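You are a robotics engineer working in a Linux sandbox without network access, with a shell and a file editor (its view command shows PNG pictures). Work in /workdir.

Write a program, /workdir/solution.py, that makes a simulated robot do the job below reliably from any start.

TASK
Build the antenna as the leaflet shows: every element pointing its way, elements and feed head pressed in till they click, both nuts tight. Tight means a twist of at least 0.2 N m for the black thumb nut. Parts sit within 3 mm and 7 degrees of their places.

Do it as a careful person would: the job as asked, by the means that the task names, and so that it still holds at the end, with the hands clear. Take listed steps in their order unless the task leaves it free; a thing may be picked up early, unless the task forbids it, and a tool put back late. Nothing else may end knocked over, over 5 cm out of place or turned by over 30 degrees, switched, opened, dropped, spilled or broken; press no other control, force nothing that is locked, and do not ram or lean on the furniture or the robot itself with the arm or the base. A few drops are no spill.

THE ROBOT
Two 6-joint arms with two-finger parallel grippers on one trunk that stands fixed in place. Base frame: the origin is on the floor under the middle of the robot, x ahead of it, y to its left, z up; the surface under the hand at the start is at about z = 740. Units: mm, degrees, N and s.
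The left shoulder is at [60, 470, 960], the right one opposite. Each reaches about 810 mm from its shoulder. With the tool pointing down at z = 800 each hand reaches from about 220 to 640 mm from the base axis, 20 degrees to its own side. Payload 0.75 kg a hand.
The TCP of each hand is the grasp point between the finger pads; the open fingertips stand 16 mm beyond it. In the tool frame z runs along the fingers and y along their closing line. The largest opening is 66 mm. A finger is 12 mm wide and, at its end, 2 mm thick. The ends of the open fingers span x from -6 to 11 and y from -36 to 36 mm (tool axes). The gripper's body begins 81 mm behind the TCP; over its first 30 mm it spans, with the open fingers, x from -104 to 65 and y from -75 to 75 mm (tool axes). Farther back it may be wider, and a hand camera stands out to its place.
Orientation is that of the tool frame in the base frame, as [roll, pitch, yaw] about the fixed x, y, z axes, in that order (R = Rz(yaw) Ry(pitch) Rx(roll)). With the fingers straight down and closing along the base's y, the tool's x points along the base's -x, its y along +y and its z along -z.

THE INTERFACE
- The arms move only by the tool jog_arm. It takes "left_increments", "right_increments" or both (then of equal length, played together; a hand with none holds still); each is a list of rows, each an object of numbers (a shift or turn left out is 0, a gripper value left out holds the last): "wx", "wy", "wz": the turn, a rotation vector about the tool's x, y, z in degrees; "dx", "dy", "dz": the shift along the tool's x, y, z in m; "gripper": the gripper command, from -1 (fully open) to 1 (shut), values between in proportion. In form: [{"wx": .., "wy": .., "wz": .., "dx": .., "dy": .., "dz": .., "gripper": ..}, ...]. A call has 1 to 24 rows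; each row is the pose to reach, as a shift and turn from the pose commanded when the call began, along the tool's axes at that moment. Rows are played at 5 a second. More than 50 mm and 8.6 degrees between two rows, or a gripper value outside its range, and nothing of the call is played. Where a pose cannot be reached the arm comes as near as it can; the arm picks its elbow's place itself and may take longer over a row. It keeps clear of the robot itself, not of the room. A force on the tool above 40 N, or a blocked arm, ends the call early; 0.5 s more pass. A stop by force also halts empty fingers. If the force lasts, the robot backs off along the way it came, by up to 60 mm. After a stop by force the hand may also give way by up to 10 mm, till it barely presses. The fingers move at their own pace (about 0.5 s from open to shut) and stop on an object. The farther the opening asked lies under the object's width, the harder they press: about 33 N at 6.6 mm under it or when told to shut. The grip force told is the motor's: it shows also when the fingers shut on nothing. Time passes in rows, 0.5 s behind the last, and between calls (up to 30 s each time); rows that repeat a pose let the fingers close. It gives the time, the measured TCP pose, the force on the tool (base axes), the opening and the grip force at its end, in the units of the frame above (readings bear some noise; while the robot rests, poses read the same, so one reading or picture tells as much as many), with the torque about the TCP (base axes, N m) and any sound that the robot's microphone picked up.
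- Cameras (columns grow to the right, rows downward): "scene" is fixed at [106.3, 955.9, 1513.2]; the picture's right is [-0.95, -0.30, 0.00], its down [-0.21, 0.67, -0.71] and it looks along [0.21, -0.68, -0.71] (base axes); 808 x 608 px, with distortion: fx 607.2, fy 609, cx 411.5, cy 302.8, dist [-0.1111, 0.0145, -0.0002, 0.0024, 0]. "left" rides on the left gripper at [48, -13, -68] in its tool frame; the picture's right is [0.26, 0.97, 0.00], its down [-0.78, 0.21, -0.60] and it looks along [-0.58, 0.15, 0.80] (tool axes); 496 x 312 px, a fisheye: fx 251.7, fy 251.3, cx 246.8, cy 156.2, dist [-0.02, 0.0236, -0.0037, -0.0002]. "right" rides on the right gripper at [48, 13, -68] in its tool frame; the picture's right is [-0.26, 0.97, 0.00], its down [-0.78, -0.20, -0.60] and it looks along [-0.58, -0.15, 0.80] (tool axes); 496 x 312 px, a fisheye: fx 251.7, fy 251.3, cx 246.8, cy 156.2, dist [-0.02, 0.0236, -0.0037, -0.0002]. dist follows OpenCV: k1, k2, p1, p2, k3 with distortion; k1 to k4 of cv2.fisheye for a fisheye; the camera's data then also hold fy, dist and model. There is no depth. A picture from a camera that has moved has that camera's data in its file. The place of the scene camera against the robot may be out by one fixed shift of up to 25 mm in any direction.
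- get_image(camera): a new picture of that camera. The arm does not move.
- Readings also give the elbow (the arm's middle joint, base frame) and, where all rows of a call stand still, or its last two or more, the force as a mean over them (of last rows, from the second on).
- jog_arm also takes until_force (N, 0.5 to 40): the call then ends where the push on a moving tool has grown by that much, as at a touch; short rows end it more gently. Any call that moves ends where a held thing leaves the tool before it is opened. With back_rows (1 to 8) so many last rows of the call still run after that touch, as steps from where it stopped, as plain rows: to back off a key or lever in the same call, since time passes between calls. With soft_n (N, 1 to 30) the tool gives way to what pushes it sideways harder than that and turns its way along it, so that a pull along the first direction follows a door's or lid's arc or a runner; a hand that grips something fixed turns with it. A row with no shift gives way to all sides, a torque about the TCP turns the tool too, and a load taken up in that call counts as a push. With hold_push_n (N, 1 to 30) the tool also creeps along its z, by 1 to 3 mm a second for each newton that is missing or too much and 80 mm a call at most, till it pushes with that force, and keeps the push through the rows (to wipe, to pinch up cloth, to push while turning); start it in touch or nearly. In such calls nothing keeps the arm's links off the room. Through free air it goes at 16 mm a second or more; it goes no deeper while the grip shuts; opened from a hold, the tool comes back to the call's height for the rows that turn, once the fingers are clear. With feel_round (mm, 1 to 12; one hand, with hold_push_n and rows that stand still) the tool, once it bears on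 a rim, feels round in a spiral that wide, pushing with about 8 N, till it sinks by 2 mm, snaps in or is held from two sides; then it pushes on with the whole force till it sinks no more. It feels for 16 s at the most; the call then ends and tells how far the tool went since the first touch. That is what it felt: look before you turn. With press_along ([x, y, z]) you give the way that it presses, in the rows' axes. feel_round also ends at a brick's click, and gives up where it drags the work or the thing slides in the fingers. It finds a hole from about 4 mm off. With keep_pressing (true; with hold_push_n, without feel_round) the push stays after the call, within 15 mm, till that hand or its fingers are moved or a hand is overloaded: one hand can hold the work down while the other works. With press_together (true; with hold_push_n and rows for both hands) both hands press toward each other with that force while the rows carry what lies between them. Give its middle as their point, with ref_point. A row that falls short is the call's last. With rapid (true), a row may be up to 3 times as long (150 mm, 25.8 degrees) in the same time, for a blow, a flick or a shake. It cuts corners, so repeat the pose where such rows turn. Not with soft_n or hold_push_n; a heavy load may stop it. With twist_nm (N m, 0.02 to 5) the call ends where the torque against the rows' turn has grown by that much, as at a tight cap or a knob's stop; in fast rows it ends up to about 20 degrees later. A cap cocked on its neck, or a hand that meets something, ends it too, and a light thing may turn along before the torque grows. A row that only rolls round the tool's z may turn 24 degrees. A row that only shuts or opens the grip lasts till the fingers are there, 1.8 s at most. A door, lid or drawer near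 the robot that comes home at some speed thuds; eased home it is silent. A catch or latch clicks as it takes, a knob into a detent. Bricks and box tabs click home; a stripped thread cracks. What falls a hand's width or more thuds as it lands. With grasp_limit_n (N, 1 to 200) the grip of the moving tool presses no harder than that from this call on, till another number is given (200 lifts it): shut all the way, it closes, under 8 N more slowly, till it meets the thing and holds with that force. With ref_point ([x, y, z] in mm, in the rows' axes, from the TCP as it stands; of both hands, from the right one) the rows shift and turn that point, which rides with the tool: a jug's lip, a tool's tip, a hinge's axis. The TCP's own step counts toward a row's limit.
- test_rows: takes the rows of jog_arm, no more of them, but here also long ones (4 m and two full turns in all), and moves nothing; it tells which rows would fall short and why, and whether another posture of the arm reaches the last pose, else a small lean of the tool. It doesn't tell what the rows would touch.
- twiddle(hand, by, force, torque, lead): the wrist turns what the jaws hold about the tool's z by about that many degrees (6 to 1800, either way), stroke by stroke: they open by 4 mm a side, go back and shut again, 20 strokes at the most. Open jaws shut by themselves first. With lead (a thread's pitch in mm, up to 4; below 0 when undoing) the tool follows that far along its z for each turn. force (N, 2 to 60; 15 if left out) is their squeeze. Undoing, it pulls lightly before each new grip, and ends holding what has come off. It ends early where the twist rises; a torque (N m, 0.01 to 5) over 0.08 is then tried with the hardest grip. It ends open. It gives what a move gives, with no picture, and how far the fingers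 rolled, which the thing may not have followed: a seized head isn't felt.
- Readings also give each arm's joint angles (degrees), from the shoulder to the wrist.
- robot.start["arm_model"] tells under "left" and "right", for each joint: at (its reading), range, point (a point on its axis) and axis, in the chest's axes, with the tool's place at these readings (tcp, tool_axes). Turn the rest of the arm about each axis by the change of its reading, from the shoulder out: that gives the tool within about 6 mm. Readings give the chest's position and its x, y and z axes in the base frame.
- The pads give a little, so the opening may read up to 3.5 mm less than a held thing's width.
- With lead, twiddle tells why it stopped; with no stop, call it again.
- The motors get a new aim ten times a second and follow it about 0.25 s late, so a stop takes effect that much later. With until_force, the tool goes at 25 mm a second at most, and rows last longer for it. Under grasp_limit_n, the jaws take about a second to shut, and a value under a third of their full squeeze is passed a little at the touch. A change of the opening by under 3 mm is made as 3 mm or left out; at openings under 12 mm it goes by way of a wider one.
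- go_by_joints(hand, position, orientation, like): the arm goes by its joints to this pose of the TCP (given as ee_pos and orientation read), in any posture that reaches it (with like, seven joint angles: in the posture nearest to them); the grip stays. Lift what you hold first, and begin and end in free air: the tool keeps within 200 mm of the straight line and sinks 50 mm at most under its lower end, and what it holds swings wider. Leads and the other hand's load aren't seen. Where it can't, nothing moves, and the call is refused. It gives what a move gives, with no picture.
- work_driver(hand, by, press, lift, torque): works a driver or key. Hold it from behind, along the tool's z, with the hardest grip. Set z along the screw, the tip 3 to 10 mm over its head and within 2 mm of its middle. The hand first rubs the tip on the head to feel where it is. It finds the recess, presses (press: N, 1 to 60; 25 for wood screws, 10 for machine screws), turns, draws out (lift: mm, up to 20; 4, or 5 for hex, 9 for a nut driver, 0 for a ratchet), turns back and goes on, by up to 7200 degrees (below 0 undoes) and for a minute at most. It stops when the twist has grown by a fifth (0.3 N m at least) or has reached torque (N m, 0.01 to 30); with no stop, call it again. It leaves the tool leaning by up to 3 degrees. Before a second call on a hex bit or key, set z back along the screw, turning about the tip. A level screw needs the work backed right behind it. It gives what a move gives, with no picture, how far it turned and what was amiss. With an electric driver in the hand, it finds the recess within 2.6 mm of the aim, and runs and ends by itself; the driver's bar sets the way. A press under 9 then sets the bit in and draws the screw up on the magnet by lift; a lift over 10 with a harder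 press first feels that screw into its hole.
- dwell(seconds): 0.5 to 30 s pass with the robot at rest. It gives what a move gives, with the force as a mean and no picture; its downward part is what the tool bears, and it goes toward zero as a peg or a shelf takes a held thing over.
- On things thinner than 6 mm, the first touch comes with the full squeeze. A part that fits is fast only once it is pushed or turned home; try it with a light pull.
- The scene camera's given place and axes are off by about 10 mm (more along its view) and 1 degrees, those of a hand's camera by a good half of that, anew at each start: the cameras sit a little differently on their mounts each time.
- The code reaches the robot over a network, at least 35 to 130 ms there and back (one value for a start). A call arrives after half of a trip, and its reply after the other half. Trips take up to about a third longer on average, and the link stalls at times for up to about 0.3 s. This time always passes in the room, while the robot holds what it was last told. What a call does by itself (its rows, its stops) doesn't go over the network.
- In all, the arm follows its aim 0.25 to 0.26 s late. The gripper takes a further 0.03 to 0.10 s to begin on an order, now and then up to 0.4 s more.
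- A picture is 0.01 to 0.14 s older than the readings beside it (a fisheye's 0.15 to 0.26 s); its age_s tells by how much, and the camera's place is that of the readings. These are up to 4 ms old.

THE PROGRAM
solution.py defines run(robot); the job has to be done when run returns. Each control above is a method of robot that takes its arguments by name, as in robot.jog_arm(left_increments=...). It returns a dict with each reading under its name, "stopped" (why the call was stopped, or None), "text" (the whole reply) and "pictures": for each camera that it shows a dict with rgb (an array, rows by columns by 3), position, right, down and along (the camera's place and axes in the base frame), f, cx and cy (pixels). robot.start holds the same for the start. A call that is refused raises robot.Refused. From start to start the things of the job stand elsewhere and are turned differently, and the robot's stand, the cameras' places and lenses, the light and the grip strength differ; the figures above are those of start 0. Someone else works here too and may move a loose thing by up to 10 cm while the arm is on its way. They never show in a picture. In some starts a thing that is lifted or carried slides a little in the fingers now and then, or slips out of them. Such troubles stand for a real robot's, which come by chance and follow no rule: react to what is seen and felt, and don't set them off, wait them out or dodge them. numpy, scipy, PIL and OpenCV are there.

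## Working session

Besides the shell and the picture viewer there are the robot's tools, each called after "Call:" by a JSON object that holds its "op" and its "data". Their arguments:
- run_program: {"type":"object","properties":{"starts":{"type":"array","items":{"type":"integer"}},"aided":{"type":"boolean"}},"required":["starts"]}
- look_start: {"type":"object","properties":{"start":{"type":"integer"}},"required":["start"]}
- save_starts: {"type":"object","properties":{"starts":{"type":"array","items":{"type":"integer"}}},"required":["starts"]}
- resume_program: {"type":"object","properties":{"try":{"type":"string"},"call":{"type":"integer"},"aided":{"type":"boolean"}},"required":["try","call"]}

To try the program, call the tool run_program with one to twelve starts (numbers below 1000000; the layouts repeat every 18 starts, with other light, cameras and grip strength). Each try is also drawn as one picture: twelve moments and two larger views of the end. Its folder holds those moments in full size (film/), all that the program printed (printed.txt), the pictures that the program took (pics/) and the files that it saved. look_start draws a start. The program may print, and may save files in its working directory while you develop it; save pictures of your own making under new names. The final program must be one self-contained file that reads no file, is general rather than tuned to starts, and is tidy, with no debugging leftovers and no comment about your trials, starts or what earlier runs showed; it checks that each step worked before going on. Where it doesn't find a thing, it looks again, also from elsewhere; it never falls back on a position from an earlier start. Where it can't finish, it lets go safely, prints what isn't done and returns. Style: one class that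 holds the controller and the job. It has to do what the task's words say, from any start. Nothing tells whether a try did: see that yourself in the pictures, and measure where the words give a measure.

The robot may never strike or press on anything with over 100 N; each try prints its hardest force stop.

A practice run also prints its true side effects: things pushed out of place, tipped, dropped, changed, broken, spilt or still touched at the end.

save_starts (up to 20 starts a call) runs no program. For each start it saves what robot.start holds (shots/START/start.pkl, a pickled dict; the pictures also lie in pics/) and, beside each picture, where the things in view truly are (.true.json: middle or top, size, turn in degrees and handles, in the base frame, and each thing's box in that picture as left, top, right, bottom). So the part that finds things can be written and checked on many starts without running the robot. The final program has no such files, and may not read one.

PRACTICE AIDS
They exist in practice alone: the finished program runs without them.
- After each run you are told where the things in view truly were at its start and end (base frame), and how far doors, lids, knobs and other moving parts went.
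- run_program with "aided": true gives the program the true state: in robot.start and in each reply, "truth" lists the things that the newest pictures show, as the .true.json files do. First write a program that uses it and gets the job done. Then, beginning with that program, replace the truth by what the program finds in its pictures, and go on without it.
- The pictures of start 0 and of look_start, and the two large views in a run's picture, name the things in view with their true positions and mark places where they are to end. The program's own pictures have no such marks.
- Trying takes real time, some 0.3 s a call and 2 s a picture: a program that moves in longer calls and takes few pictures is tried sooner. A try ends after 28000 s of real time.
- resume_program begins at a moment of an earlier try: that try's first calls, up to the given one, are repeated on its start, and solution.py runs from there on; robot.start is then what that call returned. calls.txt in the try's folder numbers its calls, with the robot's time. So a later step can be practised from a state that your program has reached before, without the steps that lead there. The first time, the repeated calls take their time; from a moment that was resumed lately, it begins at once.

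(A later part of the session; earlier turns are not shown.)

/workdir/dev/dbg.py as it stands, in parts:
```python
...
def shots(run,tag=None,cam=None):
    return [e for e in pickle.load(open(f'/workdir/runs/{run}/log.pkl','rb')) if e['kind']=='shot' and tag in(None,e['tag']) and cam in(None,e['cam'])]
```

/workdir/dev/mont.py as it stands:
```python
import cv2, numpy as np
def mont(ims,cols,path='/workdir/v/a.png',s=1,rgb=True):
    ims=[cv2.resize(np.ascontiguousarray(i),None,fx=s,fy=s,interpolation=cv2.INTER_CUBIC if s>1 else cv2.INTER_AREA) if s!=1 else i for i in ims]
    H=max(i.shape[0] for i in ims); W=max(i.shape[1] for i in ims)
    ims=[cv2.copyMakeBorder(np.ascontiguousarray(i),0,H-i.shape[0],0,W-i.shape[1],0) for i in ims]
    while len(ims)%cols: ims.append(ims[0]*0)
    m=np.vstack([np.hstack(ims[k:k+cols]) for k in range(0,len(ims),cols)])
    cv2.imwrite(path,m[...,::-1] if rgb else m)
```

Call:
{"op": "run_program", "data": {"starts": [9,10,11,12,13,14,15,16,17]}}

```text
start 9: the program ran to its end; ended at 155 s after 102 calls; force stops 0; side effects: none; picture: runs/008_start9/film.png
truly, at the start (base frame, mm): upper boom middle [264.0, 294.0, 758.0], turned -92.0 degrees; red antenna element middle [586.0, 722.0, 747.0], turned 48.0 degrees; red antenna element middle [559.0, 15.0, 760.0], turned -91.0 degrees; orange antenna element middle [421.0, 796.0, 747.0], turned -166.0 degrees; orange antenna element middle [390.0, 18.0, 761.0], turned 89.0 degrees; yellow antenna element middle [364.0, 474.0, 747.0], turned -153.0 degrees; yellow antenna element middle [565.0, -103.0, 747.0], turned 86.0 degrees; green antenna element middle [541.0, 478.0, 747.0], turned 141.0 degrees; green antenna element middle [542.0,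 103.0, 747.0], turned 141.0 degrees; blue antenna element middle [559.0, 269.0, 747.0], turned -154.0 degrees; blue antenna element middle [401.0, 258.0, 751.0], turned -142.0 degrees; purple antenna element middle [324.0, 718.0, 748.0], turned 96.0 degrees; purple antenna element middle [384.0, -118.0, 748.0], turned -78.0 degrees; brass spacer middle [314.0, 572.0, 750.0], turned 146.0 degrees; white spacer middle [361.0, 332.0, 750.0], turned 177.0 degrees; black thumb nut middle [258.0, -48.0, 756.0], turned -177.0 degrees
truly, at the end (base frame, mm): upper boom middle [264.0, 294.0, 758.0], turned -92.0 degrees; red antenna element middle [586.0, 722.0, 747.0], turned 48.0 degrees; red antenna element middle [559.0, 15.0, 760.0], turned -91.0 degrees; orange antenna element middle [421.0, 796.0, 747.0], turned -166.0 degrees; orange antenna element middle [390.0, 18.0, 761.0], turned 89.0 degrees; yellow antenna element middle [364.0, 474.0, 747.0], turned -153.0 degrees; yellow antenna element middle [565.0, -103.0, 747.0], turned 86.0 degrees; green antenna element middle [541.0, 478.0, 747.0], turned 141.0 degrees; green antenna element middle [542.0, 103.0, 747.0], turned 141.0 degrees; blue antenna element middle [559.0, 269.0, 747.0], turned -154.0 degrees; blue antenna element middle [401.0, 258.0, 751.0], turned -142.0 degrees; purple antenna element middle [324.0, 718.0, 748.0], turned 96.0 degrees; purple antenna element middle [384.0, -118.0, 748.0], turned -78.0 degrees; brass spacer middle [314.0, 572.0, 750.0], turned 146.0 degrees; white spacer middle [361.0, 332.0, 750.0], turned 177.0 degrees; black thumb nut middle [258.0, -48.0, 756.0], turned -177.0 degrees

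start 10: the program ran to its end; ended at 164 s after 102 calls; force stops 0; side effects: none; picture: runs/008_start10/film.png
truly, at the start (base frame, mm): upper boom middle [271.0, 294.0, 756.0], turned 99.0 degrees; red antenna element middle [475.0, 816.0, 747.0], turned -171.0 degrees; red antenna element middle [570.0, 157.0, 747.0], turned 90.0 degrees; orange antenna element middle [695.0, 755.0, 747.0], turned 79.0 degrees; orange antenna element middle [613.0, 322.0, 747.0], turned 173.0 degrees; yellow antenna element middle [488.0, 559.0, 747.0], turned 7.0 degrees; yellow antenna element middle [610.0, 4.0, 747.0], turned 4.0 degrees; green antenna element middle [408.0, 432.0, 747.0], turned -54.0 degrees; green antenna element middle [402.0, -124.0, 747.0], turned -142.0 degrees; blue antenna element middle [610.0, 587.0, 747.0], turned -157.0 degrees; blue antenna element middle [291.0, -98.0, 747.0], turned -169.0 degrees; purple antenna element middle [617.0, 464.0, 748.0], turned -36.0 degrees; purple antenna element middle [406.0, 118.0, 748.0], turned 4.0 degrees; brass spacer middle [375.0, 693.0, 750.0], turned -179.0 degrees; white spacer middle [344.0, 332.0, 750.0], turned 74.0 degrees; black thumb nut middle [446.0, 317.0, 748.0], turned 15.0 degrees
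truly, at the end (base frame, mm): upper boom middle [271.0, 294.0, 756.0], turned 99.0 degrees; red antenna element middle [475.0, 816.0, 747.0], turned -171.0 degrees; red antenna element middle [570.0, 157.0, 747.0], turned 90.0 degrees; orange antenna element middle [695.0, 755.0, 747.0], turned 79.0 degrees; orange antenna element middle [613.0, 322.0, 747.0], turned 173.0 degrees; yellow antenna element middle [488.0, 559.0, 747.0], turned 7.0 degrees; yellow antenna element middle [610.0, 4.0, 747.0], turned 4.0 degrees; green antenna element middle [408.0, 432.0, 747.0], turned -54.0 degrees; green antenna element middle [402.0, -124.0, 747.0], turned -142.0 degrees; blue antenna element middle [610.0, 587.0, 747.0], turned -157.0 degrees; blue antenna element middle [291.0, -98.0, 747.0], turned -169.0 degrees; purple antenna element middle [617.0, 464.0, 748.0], turned -36.0 degrees; purple antenna element middle [406.0, 118.0, 748.0], turned 4.0 degrees; brass spacer middle [375.0, 693.0, 750.0], turned -179.0 degrees; white spacer middle [344.0, 332.0, 750.0], turned 74.0 degrees; black thumb nut middle [446.0, 317.0, 748.0], turned 15.0 degrees

start 11: the program ran to its end; ended at 159 s after 102 calls; force stops 0; side effects: none; picture: runs/008_start11/film.png
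truly, at the start (base frame, mm): upper boom middle [244.0, 66.0, 758.0], turned -86.0 degrees; red antenna element middle [535.0, 490.0, 760.0], turned -92.0 degrees; red antenna element middle [390.0, 116.0, 747.0], turned 75.0 degrees; orange antenna element middle [571.0, 152.0, 747.0], turned -133.0 degrees; orange antenna element middle [354.0, -259.0, 747.0], turned -83.0 degrees; yellow antenna element middle [332.0, 203.0, 747.0], turned 52.0 degrees; yellow antenna element middle [516.0, -14.0, 751.0], turned -51.0 degrees; green antenna element middle [424.0, 590.0, 747.0], turned 9.0 degrees; green antenna element middle [645.0, -140.0, 747.0], turned 160.0 degrees; blue antenna element middle [579.0, 324.0, 747.0], turned 115.0 degrees; blue antenna element middle [230.0, -208.0, 752.0], turned 31.0 degrees; purple antenna element middle [482.0, 311.0, 748.0], turned 175.0 degrees; purple antenna element middle [547.0, -237.0, 748.0], turned -24.0 degrees; brass spacer middle [403.0, 295.0, 750.0], turned 31.0 degrees; white spacer middle [512.0, 583.0, 750.0], turned 3.0 degrees; black thumb nut middle [551.0, -331.0, 748.0], turned 16.0 degrees
truly, at the end (base frame, mm): upper boom middle [244.0, 66.0, 758.0], turned -86.0 degrees; red antenna element middle [535.0, 490.0, 760.0], turned -92.0 degrees; red antenna element middle [390.0, 116.0, 747.0], turned 75.0 degrees; orange antenna element middle [571.0, 152.0, 747.0], turned -133.0 degrees; orange antenna element middle [354.0, -259.0, 747.0], turned -83.0 degrees; yellow antenna element middle [332.0, 203.0, 747.0], turned 52.0 degrees; yellow antenna element middle [516.0, -14.0, 751.0], turned -51.0 degrees; green antenna element middle [424.0, 590.0, 747.0], turned 9.0 degrees; green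 antenna element middle [645.0, -140.0, 747.0], turned 160.0 degrees; blue antenna element middle [579.0, 324.0, 747.0], turned 115.0 degrees; blue antenna element middle [230.0, -208.0, 752.0], turned 31.0 degrees; purple antenna element middle [482.0, 311.0, 748.0], turned 175.0 degrees; purple antenna element middle [547.0, -237.0, 748.0], turned -24.0 degrees; brass spacer middle [403.0, 295.0, 750.0], turned 31.0 degrees; white spacer middle [512.0, 583.0, 750.0], turned 3.0 degrees; black thumb nut middle [551.0, -331.0, 748.0], turned 16.0 degrees

start 12: the program ran to its end; ended at 155 s after 102 calls; force stops 0; side effects: none; picture: runs/008_start12/film.png
truly, at the start (base frame, mm): upper boom middle [252.0, 279.0, 758.0], turned -90.0 degrees; red antenna element middle [558.0, 624.0, 747.0], turned 41.0 degrees; red antenna element middle [427.0, 275.0, 750.0], turned -67.0 degrees; orange antenna element middle [455.0, 791.0, 747.0], turned 60.0 degrees; orange antenna element middle [490.0, 86.0, 761.0], turned 92.0 degrees; yellow antenna element middle [407.0, 521.0, 747.0], turned -178.0 degrees; yellow antenna element middle [407.0, 178.0, 752.0], turned 122.0 degrees; green antenna element middle [541.0, 366.0, 747.0], turned -12.0 degrees; green antenna element middle [289.0, -130.0, 747.0], turned 71.0 degrees; blue antenna element middle [546.0, 469.0, 747.0], turned -34.0 degrees; blue antenna element middle [577.0, 178.0, 747.0], turned -95.0 degrees; purple antenna element middle [334.0, 630.0, 748.0], turned -61.0 degrees; purple antenna element middle [330.0, 6.0, 748.0], turned 68.0 degrees; brass spacer middle [288.0, 713.0, 750.0], turned 58.0 degrees; white spacer middle [211.0, 415.0, 750.0], turned 100.0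 degrees; black thumb nut middle [656.0, -87.0, 748.0], turned -142.0 degrees
truly, at the end (base frame, mm): upper boom middle [252.0, 279.0, 758.0], turned -90.0 degrees; red antenna element middle [558.0, 624.0, 747.0], turned 41.0 degrees; red antenna element middle [427.0, 275.0, 750.0], turned -67.0 degrees; orange antenna element middle [455.0, 791.0, 747.0], turned 60.0 degrees; orange antenna element middle [490.0, 86.0, 761.0], turned 92.0 degrees; yellow antenna element middle [407.0, 521.0, 747.0], turned -178.0 degrees; yellow antenna element middle [407.0, 178.0, 752.0], turned 122.0 degrees; green antenna element middle [541.0, 366.0, 747.0], turned -12.0 degrees; green antenna element middle [289.0, -130.0, 747.0], turned 71.0 degrees; blue antenna element middle [546.0, 469.0, 747.0], turned -34.0 degrees; blue antenna element middle [577.0, 178.0, 747.0], turned -95.0 degrees; purple antenna element middle [334.0, 630.0, 748.0], turned -61.0 degrees; purple antenna element middle [330.0, 6.0, 748.0], turned 68.0 degrees; brass spacer middle [288.0, 713.0, 750.0], turned 58.0 degrees; white spacer middle [211.0, 415.0, 750.0], turned 100.0 degrees; black thumb nut middle [656.0, -87.0, 748.0], turned -142.0 degrees

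start 13: the program ran to its end; ended at 156 s after 102 calls; force stops 0; side effects: none; picture: runs/008_start13/film.png
truly, at the start (base frame, mm): upper boom middle [319.0, 347.0, 758.0], turned -91.0 degrees; red antenna element middle [544.0, 471.0, 747.0], turned -68.0 degrees; red antenna element middle [623.0, 73.0, 760.0], turned -102.0 degrees; orange antenna element middle [596.0, 644.0, 747.0], turned 82.0 degrees; orange antenna element middle [624.0, -89.0, 747.0], turned 175.0 degrees; yellow antenna element middle [414.0, 420.0, 747.0], turned -109.0 degrees; yellow antenna element middle [579.0, -20.0, 761.0], turned -102.0 degrees; green antenna element middle [283.0, 778.0, 747.0], turned 105.0 degrees; green antenna element middle [600.0, 211.0, 747.0], turned 160.0 degrees; blue antenna element middle [402.0, 543.0, 747.0], turned 33.0 degrees; blue antenna element middle [575.0, 319.0, 747.0], turned 86.0 degrees; purple antenna element middle [378.0, 776.0, 748.0], turned -37.0 degrees; purple antenna element middle [567.0, 157.0, 748.0], turned 178.0 degrees; brass spacer middle [400.0, 630.0, 750.0], turned 104.0 degrees; white spacer middle [244.0, 356.0, 750.0], turned -178.0 degrees; black thumb nut middle [339.0, 96.0, 749.0], turned -150.0 degrees
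truly, at the end (base frame, mm): upper boom middle [319.0, 347.0, 758.0], turned -91.0 degrees; red antenna element middle [544.0, 471.0, 747.0], turned -68.0 degrees; red antenna element middle [623.0, 73.0, 760.0], turned -102.0 degrees; orange antenna element middle [596.0, 644.0, 747.0], turned 82.0 degrees; orange antenna element middle [624.0, -89.0, 747.0], turned 175.0 degrees; yellow antenna element middle [414.0, 420.0, 747.0], turned -109.0 degrees; yellow antenna element middle [579.0, -20.0, 761.0], turned -102.0 degrees; green antenna element middle [283.0, 778.0, 747.0], turned 105.0 degrees; green antenna element middle [600.0, 211.0, 747.0], turned 160.0 degrees; blue antenna element middle [402.0, 543.0, 747.0], turned 33.0 degrees; blue antenna element middle [575.0, 319.0, 747.0], turned 86.0 degrees; purple antenna element middle [378.0, 776.0, 748.0], turned -37.0 degrees; purple antenna element middle [567.0, 157.0, 748.0], turned 178.0 degrees; brass spacer middle [400.0, 630.0, 750.0], turned 104.0 degrees; white spacer middle [244.0, 356.0, 750.0], turned -178.0 degrees; black thumb nut middle [339.0, 96.0, 749.0], turned -150.0 degrees

start 14: the program ran to its end; ended at 162 s after 102 calls; force stops 0; side effects: none; picture: runs/008_start14/film.png
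truly, at the start (base frame, mm): upper boom middle [228.0, 311.0, 758.0], turned -90.0 degrees; red antenna element middle [552.0, 791.0, 747.0], turned 124.0 degrees; red antenna element middle [536.0, 25.0, 760.0], turned -90.0 degrees; orange antenna element middle [584.0, 561.0, 747.0], turned -58.0 degrees; orange antenna element middle [338.0, -182.0, 747.0], turned -168.0 degrees; yellow antenna element middle [436.0, 774.0, 747.0], turned 64.0 degrees; yellow antenna element middle [682.0, -77.0, 747.0], turned 39.0 degrees; green antenna element middle [576.0, 452.0, 747.0], turned 173.0 degrees; green antenna element middle [571.0, 119.0, 747.0], turned 68.0 degrees; blue antenna element middle [403.0, 384.0, 747.0], turned 83.0 degrees; blue antenna element middle [327.0, 232.0, 747.0], turned 73.0 degrees; purple antenna element middle [555.0, 363.0, 748.0], turned -156.0 degrees; purple antenna element middle [360.0, 67.0, 748.0], turned -96.0 degrees; brass spacer middle [349.0, 303.0, 750.0], turned -48.0 degrees; white spacer middle [296.0, 409.0, 750.0], turned -94.0 degrees; black thumb nut middle [588.0, -116.0, 748.0], turned -86.0 degrees
truly, at the end (base frame, mm): upper boom middle [228.0, 311.0, 758.0], turned -90.0 degrees; red antenna element middle [552.0, 791.0, 747.0], turned 124.0 degrees; red antenna element middle [536.0, 25.0, 760.0], turned -90.0 degrees; orange antenna element middle [584.0, 561.0, 747.0], turned -58.0 degrees; orange antenna element middle [338.0, -182.0, 747.0], turned -168.0 degrees; yellow antenna element middle [436.0, 774.0, 747.0], turned 64.0 degrees; yellow antenna element middle [682.0, -77.0, 747.0], turned 39.0 degrees; green antenna element middle [576.0, 452.0, 747.0], turned 173.0 degrees; green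 antenna element middle [571.0, 119.0, 747.0], turned 68.0 degrees; blue antenna element middle [403.0, 384.0, 747.0], turned 83.0 degrees; blue antenna element middle [327.0, 232.0, 747.0], turned 73.0 degrees; purple antenna element middle [555.0, 363.0, 748.0], turned -156.0 degrees; purple antenna element middle [360.0, 67.0, 748.0], turned -96.0 degrees; brass spacer middle [349.0, 303.0, 750.0], turned -48.0 degrees; white spacer middle [296.0, 409.0, 750.0], turned -94.0 degrees; black thumb nut middle [588.0, -116.0, 748.0], turned -86.0 degrees

start 15: the program ran to its end; ended at 156 s after 102 calls; force stops 0; side effects: none; picture: runs/008_start15/film.png
truly, at the start (base frame, mm): upper boom middle [233.0, 114.0, 758.0], turned 96.0 degrees; red antenna element middle [598.0, 562.0, 747.0], turned 35.0 degrees; red antenna element middle [573.0, -298.0, 747.0], turned -61.0 degrees; orange antenna element middle [318.0, 476.0, 747.0], turned -86.0 degrees; orange antenna element middle [548.0, 88.0, 747.0], turned -146.0 degrees; yellow antenna element middle [375.0, 278.0, 747.0], turned -124.0 degrees; yellow antenna element middle [304.0, -388.0, 747.0], turned -7.0 degrees; green antenna element middle [582.0, 325.0, 747.0], turned -118.0 degrees; green antenna element middle [333.0, -225.0, 747.0], turned -70.0 degrees; blue antenna element middle [420.0, 581.0, 747.0], turned 50.0 degrees; blue antenna element middle [552.0, -56.0, 747.0], turned -49.0 degrees; purple antenna element middle [297.0, 255.0, 748.0], turned 92.0 degrees; purple antenna element middle [665.0, -213.0, 748.0], turned -171.0 degrees; brass spacer middle [527.0, 177.0, 750.0], turned -102.0 degrees; white spacer middle [335.0, 107.0, 750.0],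 turned -12.0 degrees; black thumb nut middle [328.0, 158.0, 748.0], turned 78.0 degrees
truly, at the end (base frame, mm): upper boom middle [233.0, 114.0, 758.0], turned 96.0 degrees; red antenna element middle [598.0, 562.0, 747.0], turned 35.0 degrees; red antenna element middle [573.0, -298.0, 747.0], turned -61.0 degrees; orange antenna element middle [318.0, 476.0, 747.0], turned -86.0 degrees; orange antenna element middle [548.0, 88.0, 747.0], turned -146.0 degrees; yellow antenna element middle [375.0, 278.0, 747.0], turned -124.0 degrees; yellow antenna element middle [304.0, -388.0, 747.0], turned -7.0 degrees; green antenna element middle [582.0, 325.0, 747.0], turned -118.0 degrees; green antenna element middle [333.0, -225.0, 747.0], turned -70.0 degrees; blue antenna element middle [420.0, 581.0, 747.0], turned 50.0 degrees; blue antenna element middle [552.0, -56.0, 747.0], turned -49.0 degrees; purple antenna element middle [297.0, 255.0, 748.0], turned 92.0 degrees; purple antenna element middle [665.0, -213.0, 748.0], turned -171.0 degrees; brass spacer middle [527.0, 177.0, 750.0], turned -102.0 degrees; white spacer middle [335.0, 107.0, 750.0], turned -12.0 degrees; black thumb nut middle [328.0, 158.0, 748.0], turned 78.0 degrees

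start 16: the program ran to its end; ended at 155 s after 102 calls; force stops 0; side effects: none; picture: runs/008_start16/film.png
truly, at the start (base frame, mm): upper boom middle [257.0, 276.0, 750.0], turned -86.0 degrees; red antenna element middle [722.0, 641.0, 747.0], turned 17.0 degrees; red antenna element middle [366.0, 279.0, 749.0], turned 150.0 degrees; orange antenna element middle [439.0, 470.0, 747.0], turned -122.0 degrees; orange antenna element middle [626.0, 284.0, 747.0], turned -83.0 degrees; yellow antenna element middle [630.0, 481.0, 747.0], turned 92.0 degrees; yellow antenna element middle [607.0, 9.0, 747.0], turned 49.0 degrees; green antenna element middle [408.0, 774.0, 747.0], turned 75.0 degrees; green antenna element middle [411.0, -70.0, 747.0], turned 84.0 degrees; blue antenna element middle [591.0, 769.0, 747.0], turned -133.0 degrees; blue antenna element middle [440.0, 55.0, 747.0], turned 30.0 degrees; purple antenna element middle [331.0, 718.0, 748.0], turned 113.0 degrees; purple antenna element middle [345.0, -168.0, 748.0], turned 10.0 degrees; brass spacer middle [556.0, 473.0, 750.0], turned -48.0 degrees; white spacer middle [324.0, 403.0, 758.0], turned -12.0 degrees; black thumb nut middle [624.0, 170.0, 748.0], turned -135.0 degrees
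truly, at the end (base frame, mm): upper boom middle [257.0, 276.0, 750.0], turned -86.0 degrees; red antenna element middle [722.0, 641.0, 747.0], turned 17.0 degrees; red antenna element middle [366.0, 279.0, 749.0], turned 150.0 degrees; orange antenna element middle [439.0, 470.0, 747.0], turned -122.0 degrees; orange antenna element middle [626.0, 284.0, 747.0], turned -83.0 degrees; yellow antenna element middle [630.0, 481.0, 747.0], turned 92.0 degrees; yellow antenna element middle [607.0, 9.0, 747.0], turned 49.0 degrees; green antenna element middle [408.0, 774.0, 747.0], turned 75.0 degrees; green antenna element middle [411.0, -70.0, 747.0], turned 84.0 degrees; blue antenna element middle [591.0, 769.0, 747.0], turned -133.0 degrees; blue antenna element middle [440.0, 55.0, 747.0], turned 30.0 degrees; purple antenna element middle [331.0, 718.0, 748.0], turned 113.0 degrees; purple antenna element middle [345.0, -168.0, 748.0], turned 10.0 degrees; brass spacer middle [556.0, 473.0, 750.0], turned -48.0 degrees; white spacer middle [324.0, 403.0, 758.0], turned -12.0 degrees; black thumb nut middle [624.0, 170.0, 748.0], turned -135.0 degrees

start 17: the program ran to its end; ended at 154 s after 102 calls; force stops 0; side effects: none; picture: runs/008_start17/film.png
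truly, at the start (base frame, mm): upper boom middle [269.0, 302.0, 756.0], turned 98.0 degrees; red antenna element middle [413.0, 821.0, 747.0], turned 165.0 degrees; red antenna element middle [601.0, 278.0, 747.0], turned 70.0 degrees; orange antenna element middle [720.0, 711.0, 747.0], turned -6.0 degrees; orange antenna element middle [626.0, 135.0, 747.0], turned -137.0 degrees; yellow antenna element middle [404.0, 538.0, 747.0], turned 162.0 degrees; yellow antenna element middle [515.0, -140.0, 747.0], turned -129.0 degrees; green antenna element middle [436.0, 725.0, 762.0], turned 90.0 degrees; green antenna element middle [381.0, 94.0, 747.0], turned -167.0 degrees; blue antenna element middle [576.0, 597.0, 747.0], turned -115.0 degrees; blue antenna element middle [468.0, 155.0, 747.0], turned 76.0 degrees; purple antenna element middle [410.0, 387.0, 748.0], turned 3.0 degrees; purple antenna element middle [403.0, -97.0, 748.0], turned -39.0 degrees; brass spacer middle [634.0, 524.0, 750.0], turned -153.0 degrees; white spacer middle [301.0, 555.0, 750.0], turned 142.0 degrees; black thumb nut middle [454.0, 311.0, 749.0], turned 78.0 degrees
truly, at the end (base frame, mm): upper boom middle [269.0, 302.0, 756.0], turned 98.0 degrees; red antenna element middle [413.0, 821.0, 747.0], turned 165.0 degrees; red antenna element middle [601.0, 278.0, 747.0], turned 70.0 degrees; orange antenna element middle [720.0, 711.0, 747.0], turned -6.0 degrees; orange antenna element middle [626.0, 135.0, 747.0], turned -137.0 degrees; yellow antenna element middle [404.0, 538.0, 747.0], turned 162.0 degrees; green antenna element middle [436.0, 725.0, 762.0], turned 90.0 degrees; green antenna element middle [381.0, 94.0, 747.0], turned -167.0 degrees; blue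 antenna element middle [576.0, 597.0, 747.0], turned -115.0 degrees; blue antenna element middle [468.0, 155.0, 747.0], turned 76.0 degrees; purple antenna element middle [410.0, 387.0, 748.0], turned 3.0 degrees; purple antenna element middle [403.0, -97.0, 748.0], turned -39.0 degrees; brass spacer middle [634.0, 524.0, 750.0], turned -153.0 degrees; white spacer middle [301.0, 555.0, 750.0], turned 142.0 degrees; black thumb nut middle [454.0, 311.0, 749.0], turned 78.0 degrees; black thumb nut middle [296.0, -66.0, 748.0], turned 83.0 degrees
```

```bash
cd /workdir/dev; cat > j2.py <<'E'
from dbg import *
import glob
L=pickle.load(open('/workdir/runs/007_start0/log.pkl','rb'))
M=[e for e in L if e['kind']=='move' and e['h']=='right']
for e in M[1:9]+M[16:21]: print('dq',e['t']-e['before'],'err',e['q']-e['t'],'lag',e['q']-e['aim'],e['way'])
E=[];F=[]
for f in glob.glob('/workdir/runs/00[78]*/log.pkl'):
    for e in pickle.load(open(f,'rb')):
        if e['kind']=='move':
            d=e['t']-e['before']; (E if abs(d).max()<6 else F).append(np.r_[d,e['q']-e['t'],e['way'],e['t']])
E=np.array(E);F=np.array(F)
for A,name in((E,'small'),(F,'big')):
  for j in range(6):
    print(name,j,[ '%d: %.2f+-%.2f'%(w,A[A[:,12+j]==w,6+j].mean(),A[A[:,12+j]==w,6+j].std()) for w in(-1,0,1) if (A[:,12+j]==w).sum()>3])
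E
python3 j2.py
```

```text
dq [ 47.85  61.84 -71.96  -0.49  11.34  47.75] err [-0.11  1.18 -0.02  0.14 -0.26 -0.41] lag [-0.28  0.73  0.4   0.21 -0.51 -0.68] [ 1.  1. -1. -1.  1.  1.]
dq [ -3.19   5.89   1.87   3.94 -30.62  -6.02] err [ 0.03  1.53 -0.9  -0.24  1.04  0.09] lag [ 0.2   1.08 -1.32 -0.34  1.29  0.36] [-1.  1.  1.  1. -1. -1.]
dq [ 0.07 -2.43  2.89 -0.97 -2.81 -0.11] err [-0.1   1.93  0.15  0.23 -0.09 -0.14] lag [-0.27  3.68 -0.27  0.33  0.16  0.08] [ 1. -1.  1. -1. -1. -1.]
dq [ 0.1  -1.93 -0.15 -0.23  0.09  0.14] err [ 0.02 -0.62  0.28  0.01 -0.16  0.17] lag [-0.13  1.13  0.7   0.15 -0.41 -0.06] [ 1. -1. -1. -1.  1.  1.]
dq [-0.02  0.62 -0.28 -0.01  0.16 -0.17] err [ 0.06 -0.6   0.23 -0.12 -0.09  0.14] lag [-0.09 -1.05  0.69  0.   -0.37  0.41] [ 0.  1. -1.  0.  1. -1.]
dq [-0.28  1.24 -1.69  1.36  1.7  -0.77] err [ 0.03 -0.45  0.61  0.   -0.31 -0.22] lag [ 0.22 -0.9   1.07 -0.13 -0.58  0.05] [-1.  1. -1.  1.  1. -1.]
dq [-0.03  0.45 -0.61 -0.    0.31  0.22] err [ 0.    0.07 -0.19 -0.1   0.22  0.16] lag [ 0.16 -0.38  0.28 -0.23 -0.05 -0.11] [ 0.  1. -1.  0.  1.  1.]
dq [-0.   -0.07  0.19  0.1  -0.22 -0.16] err [-0.05 -0.04  0.11 -0.12 -0.15 -0.04] lag [ 0.1   1.71 -0.35 -0.26  0.12  0.23] [ 0. -1.  1.  1. -1. -1.]
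dq [ 0.57 -0.88  1.05 -1.59 -0.64  0.95] err [-0.06 -0.06  0.17  0.26 -0.36  0.  ] lag [-0.24  1.67 -0.13  0.39 -0.09 -0.27] [ 1. -1.  1. -1. -1.  1.]
dq [ 0.06  0.06 -0.17 -0.26  0.36 -0.  ] err [ 0.06 -0.1   0.24 -0.05 -0.48  0.31] lag [-0.14 -0.53  0.54  0.12 -0.7   0.04] [ 1.  1. -1. -1.  1.  0.]
dq [-0.06  0.1  -0.24  0.05  0.48 -0.31] err [-0.13  0.01 -0.16  0.1   0.2  -0.39] lag [ 0.07 -0.44  0.14 -0.07 -0.02 -0.12] [-1.  1. -1.  1.  1. -1.]
dq [-0.7  -0.38  0.28  2.28 -0.53 -1.92] err [ 0.13  0.14 -0.28 -0.32  0.45 -0.02] lag [ 0.3   1.89 -0.57 -0.48  0.67  0.25] [-1. -1.  1.  1. -1. -1.]
dq [-0.13 -0.14  0.28  0.32 -0.45  0.02] err [-0.13 -0.12  0.13  0.51 -0.14 -0.19] lag [ 0.05  1.65 -0.17  0.36  0.07  0.08] [-1. -1.  1.  1. -1.  0.]
small 0 ['-1: 0.00+-0.10', '0: -0.01+-0.08', '1: -0.01+-0.11']
small 1 ['-1: 0.12+-0.40', '0: -0.02+-0.11', '1: -0.01+-0.27']
small 2 ['-1: -0.01+-0.35', '0: -0.10+-0.23', '1: 0.00+-0.34']
small 3 ['-1: 0.02+-0.20', '0: 0.00+-0.14', '1: -0.01+-0.21']
small 4 ['-1: -0.04+-0.28', '0: 0.00+-0.28', '1: 0.01+-0.31']
small 5 ['-1: -0.07+-0.24', '0: -0.00+-0.20', '1: 0.06+-0.23']
big 0 ['-1: -0.07+-0.26', '1: 0.08+-0.27']
big 1 ['-1: -0.66+-0.58', '0: 0.18+-0.25', '1: 0.45+-0.42']
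big 2 ['-1: -0.16+-0.59', '1: 0.15+-0.39']
big 3 ['-1: 0.01+-0.32', '0: 0.08+-0.41', '1: -0.00+-0.46']
big 4 ['-1: -0.00+-0.43', '1: 0.03+-0.38']
big 5 ['-1: -0.17+-0.38', '1: 0.11+-0.42']
```

```bash
cd /workdir/dev; cat >> dbg.py <<'E'
def srun(k): return ('007' if k<9 else '008')+f'_start{k}'
def start(k): return pickle.load(open(f'/workdir/shots/{k}/start.pkl','rb'))
E
cat > /tmp/m1.py <<'E'
import sys; sys.path.insert(0,'/workdir/dev')
from dbg import *
S=shots(srun(6))
mont([e['pic']['rgb'] for e in S[:28]],4,s=.95)
E
python3 /tmp/m1.py
```

```text
(no output)
```

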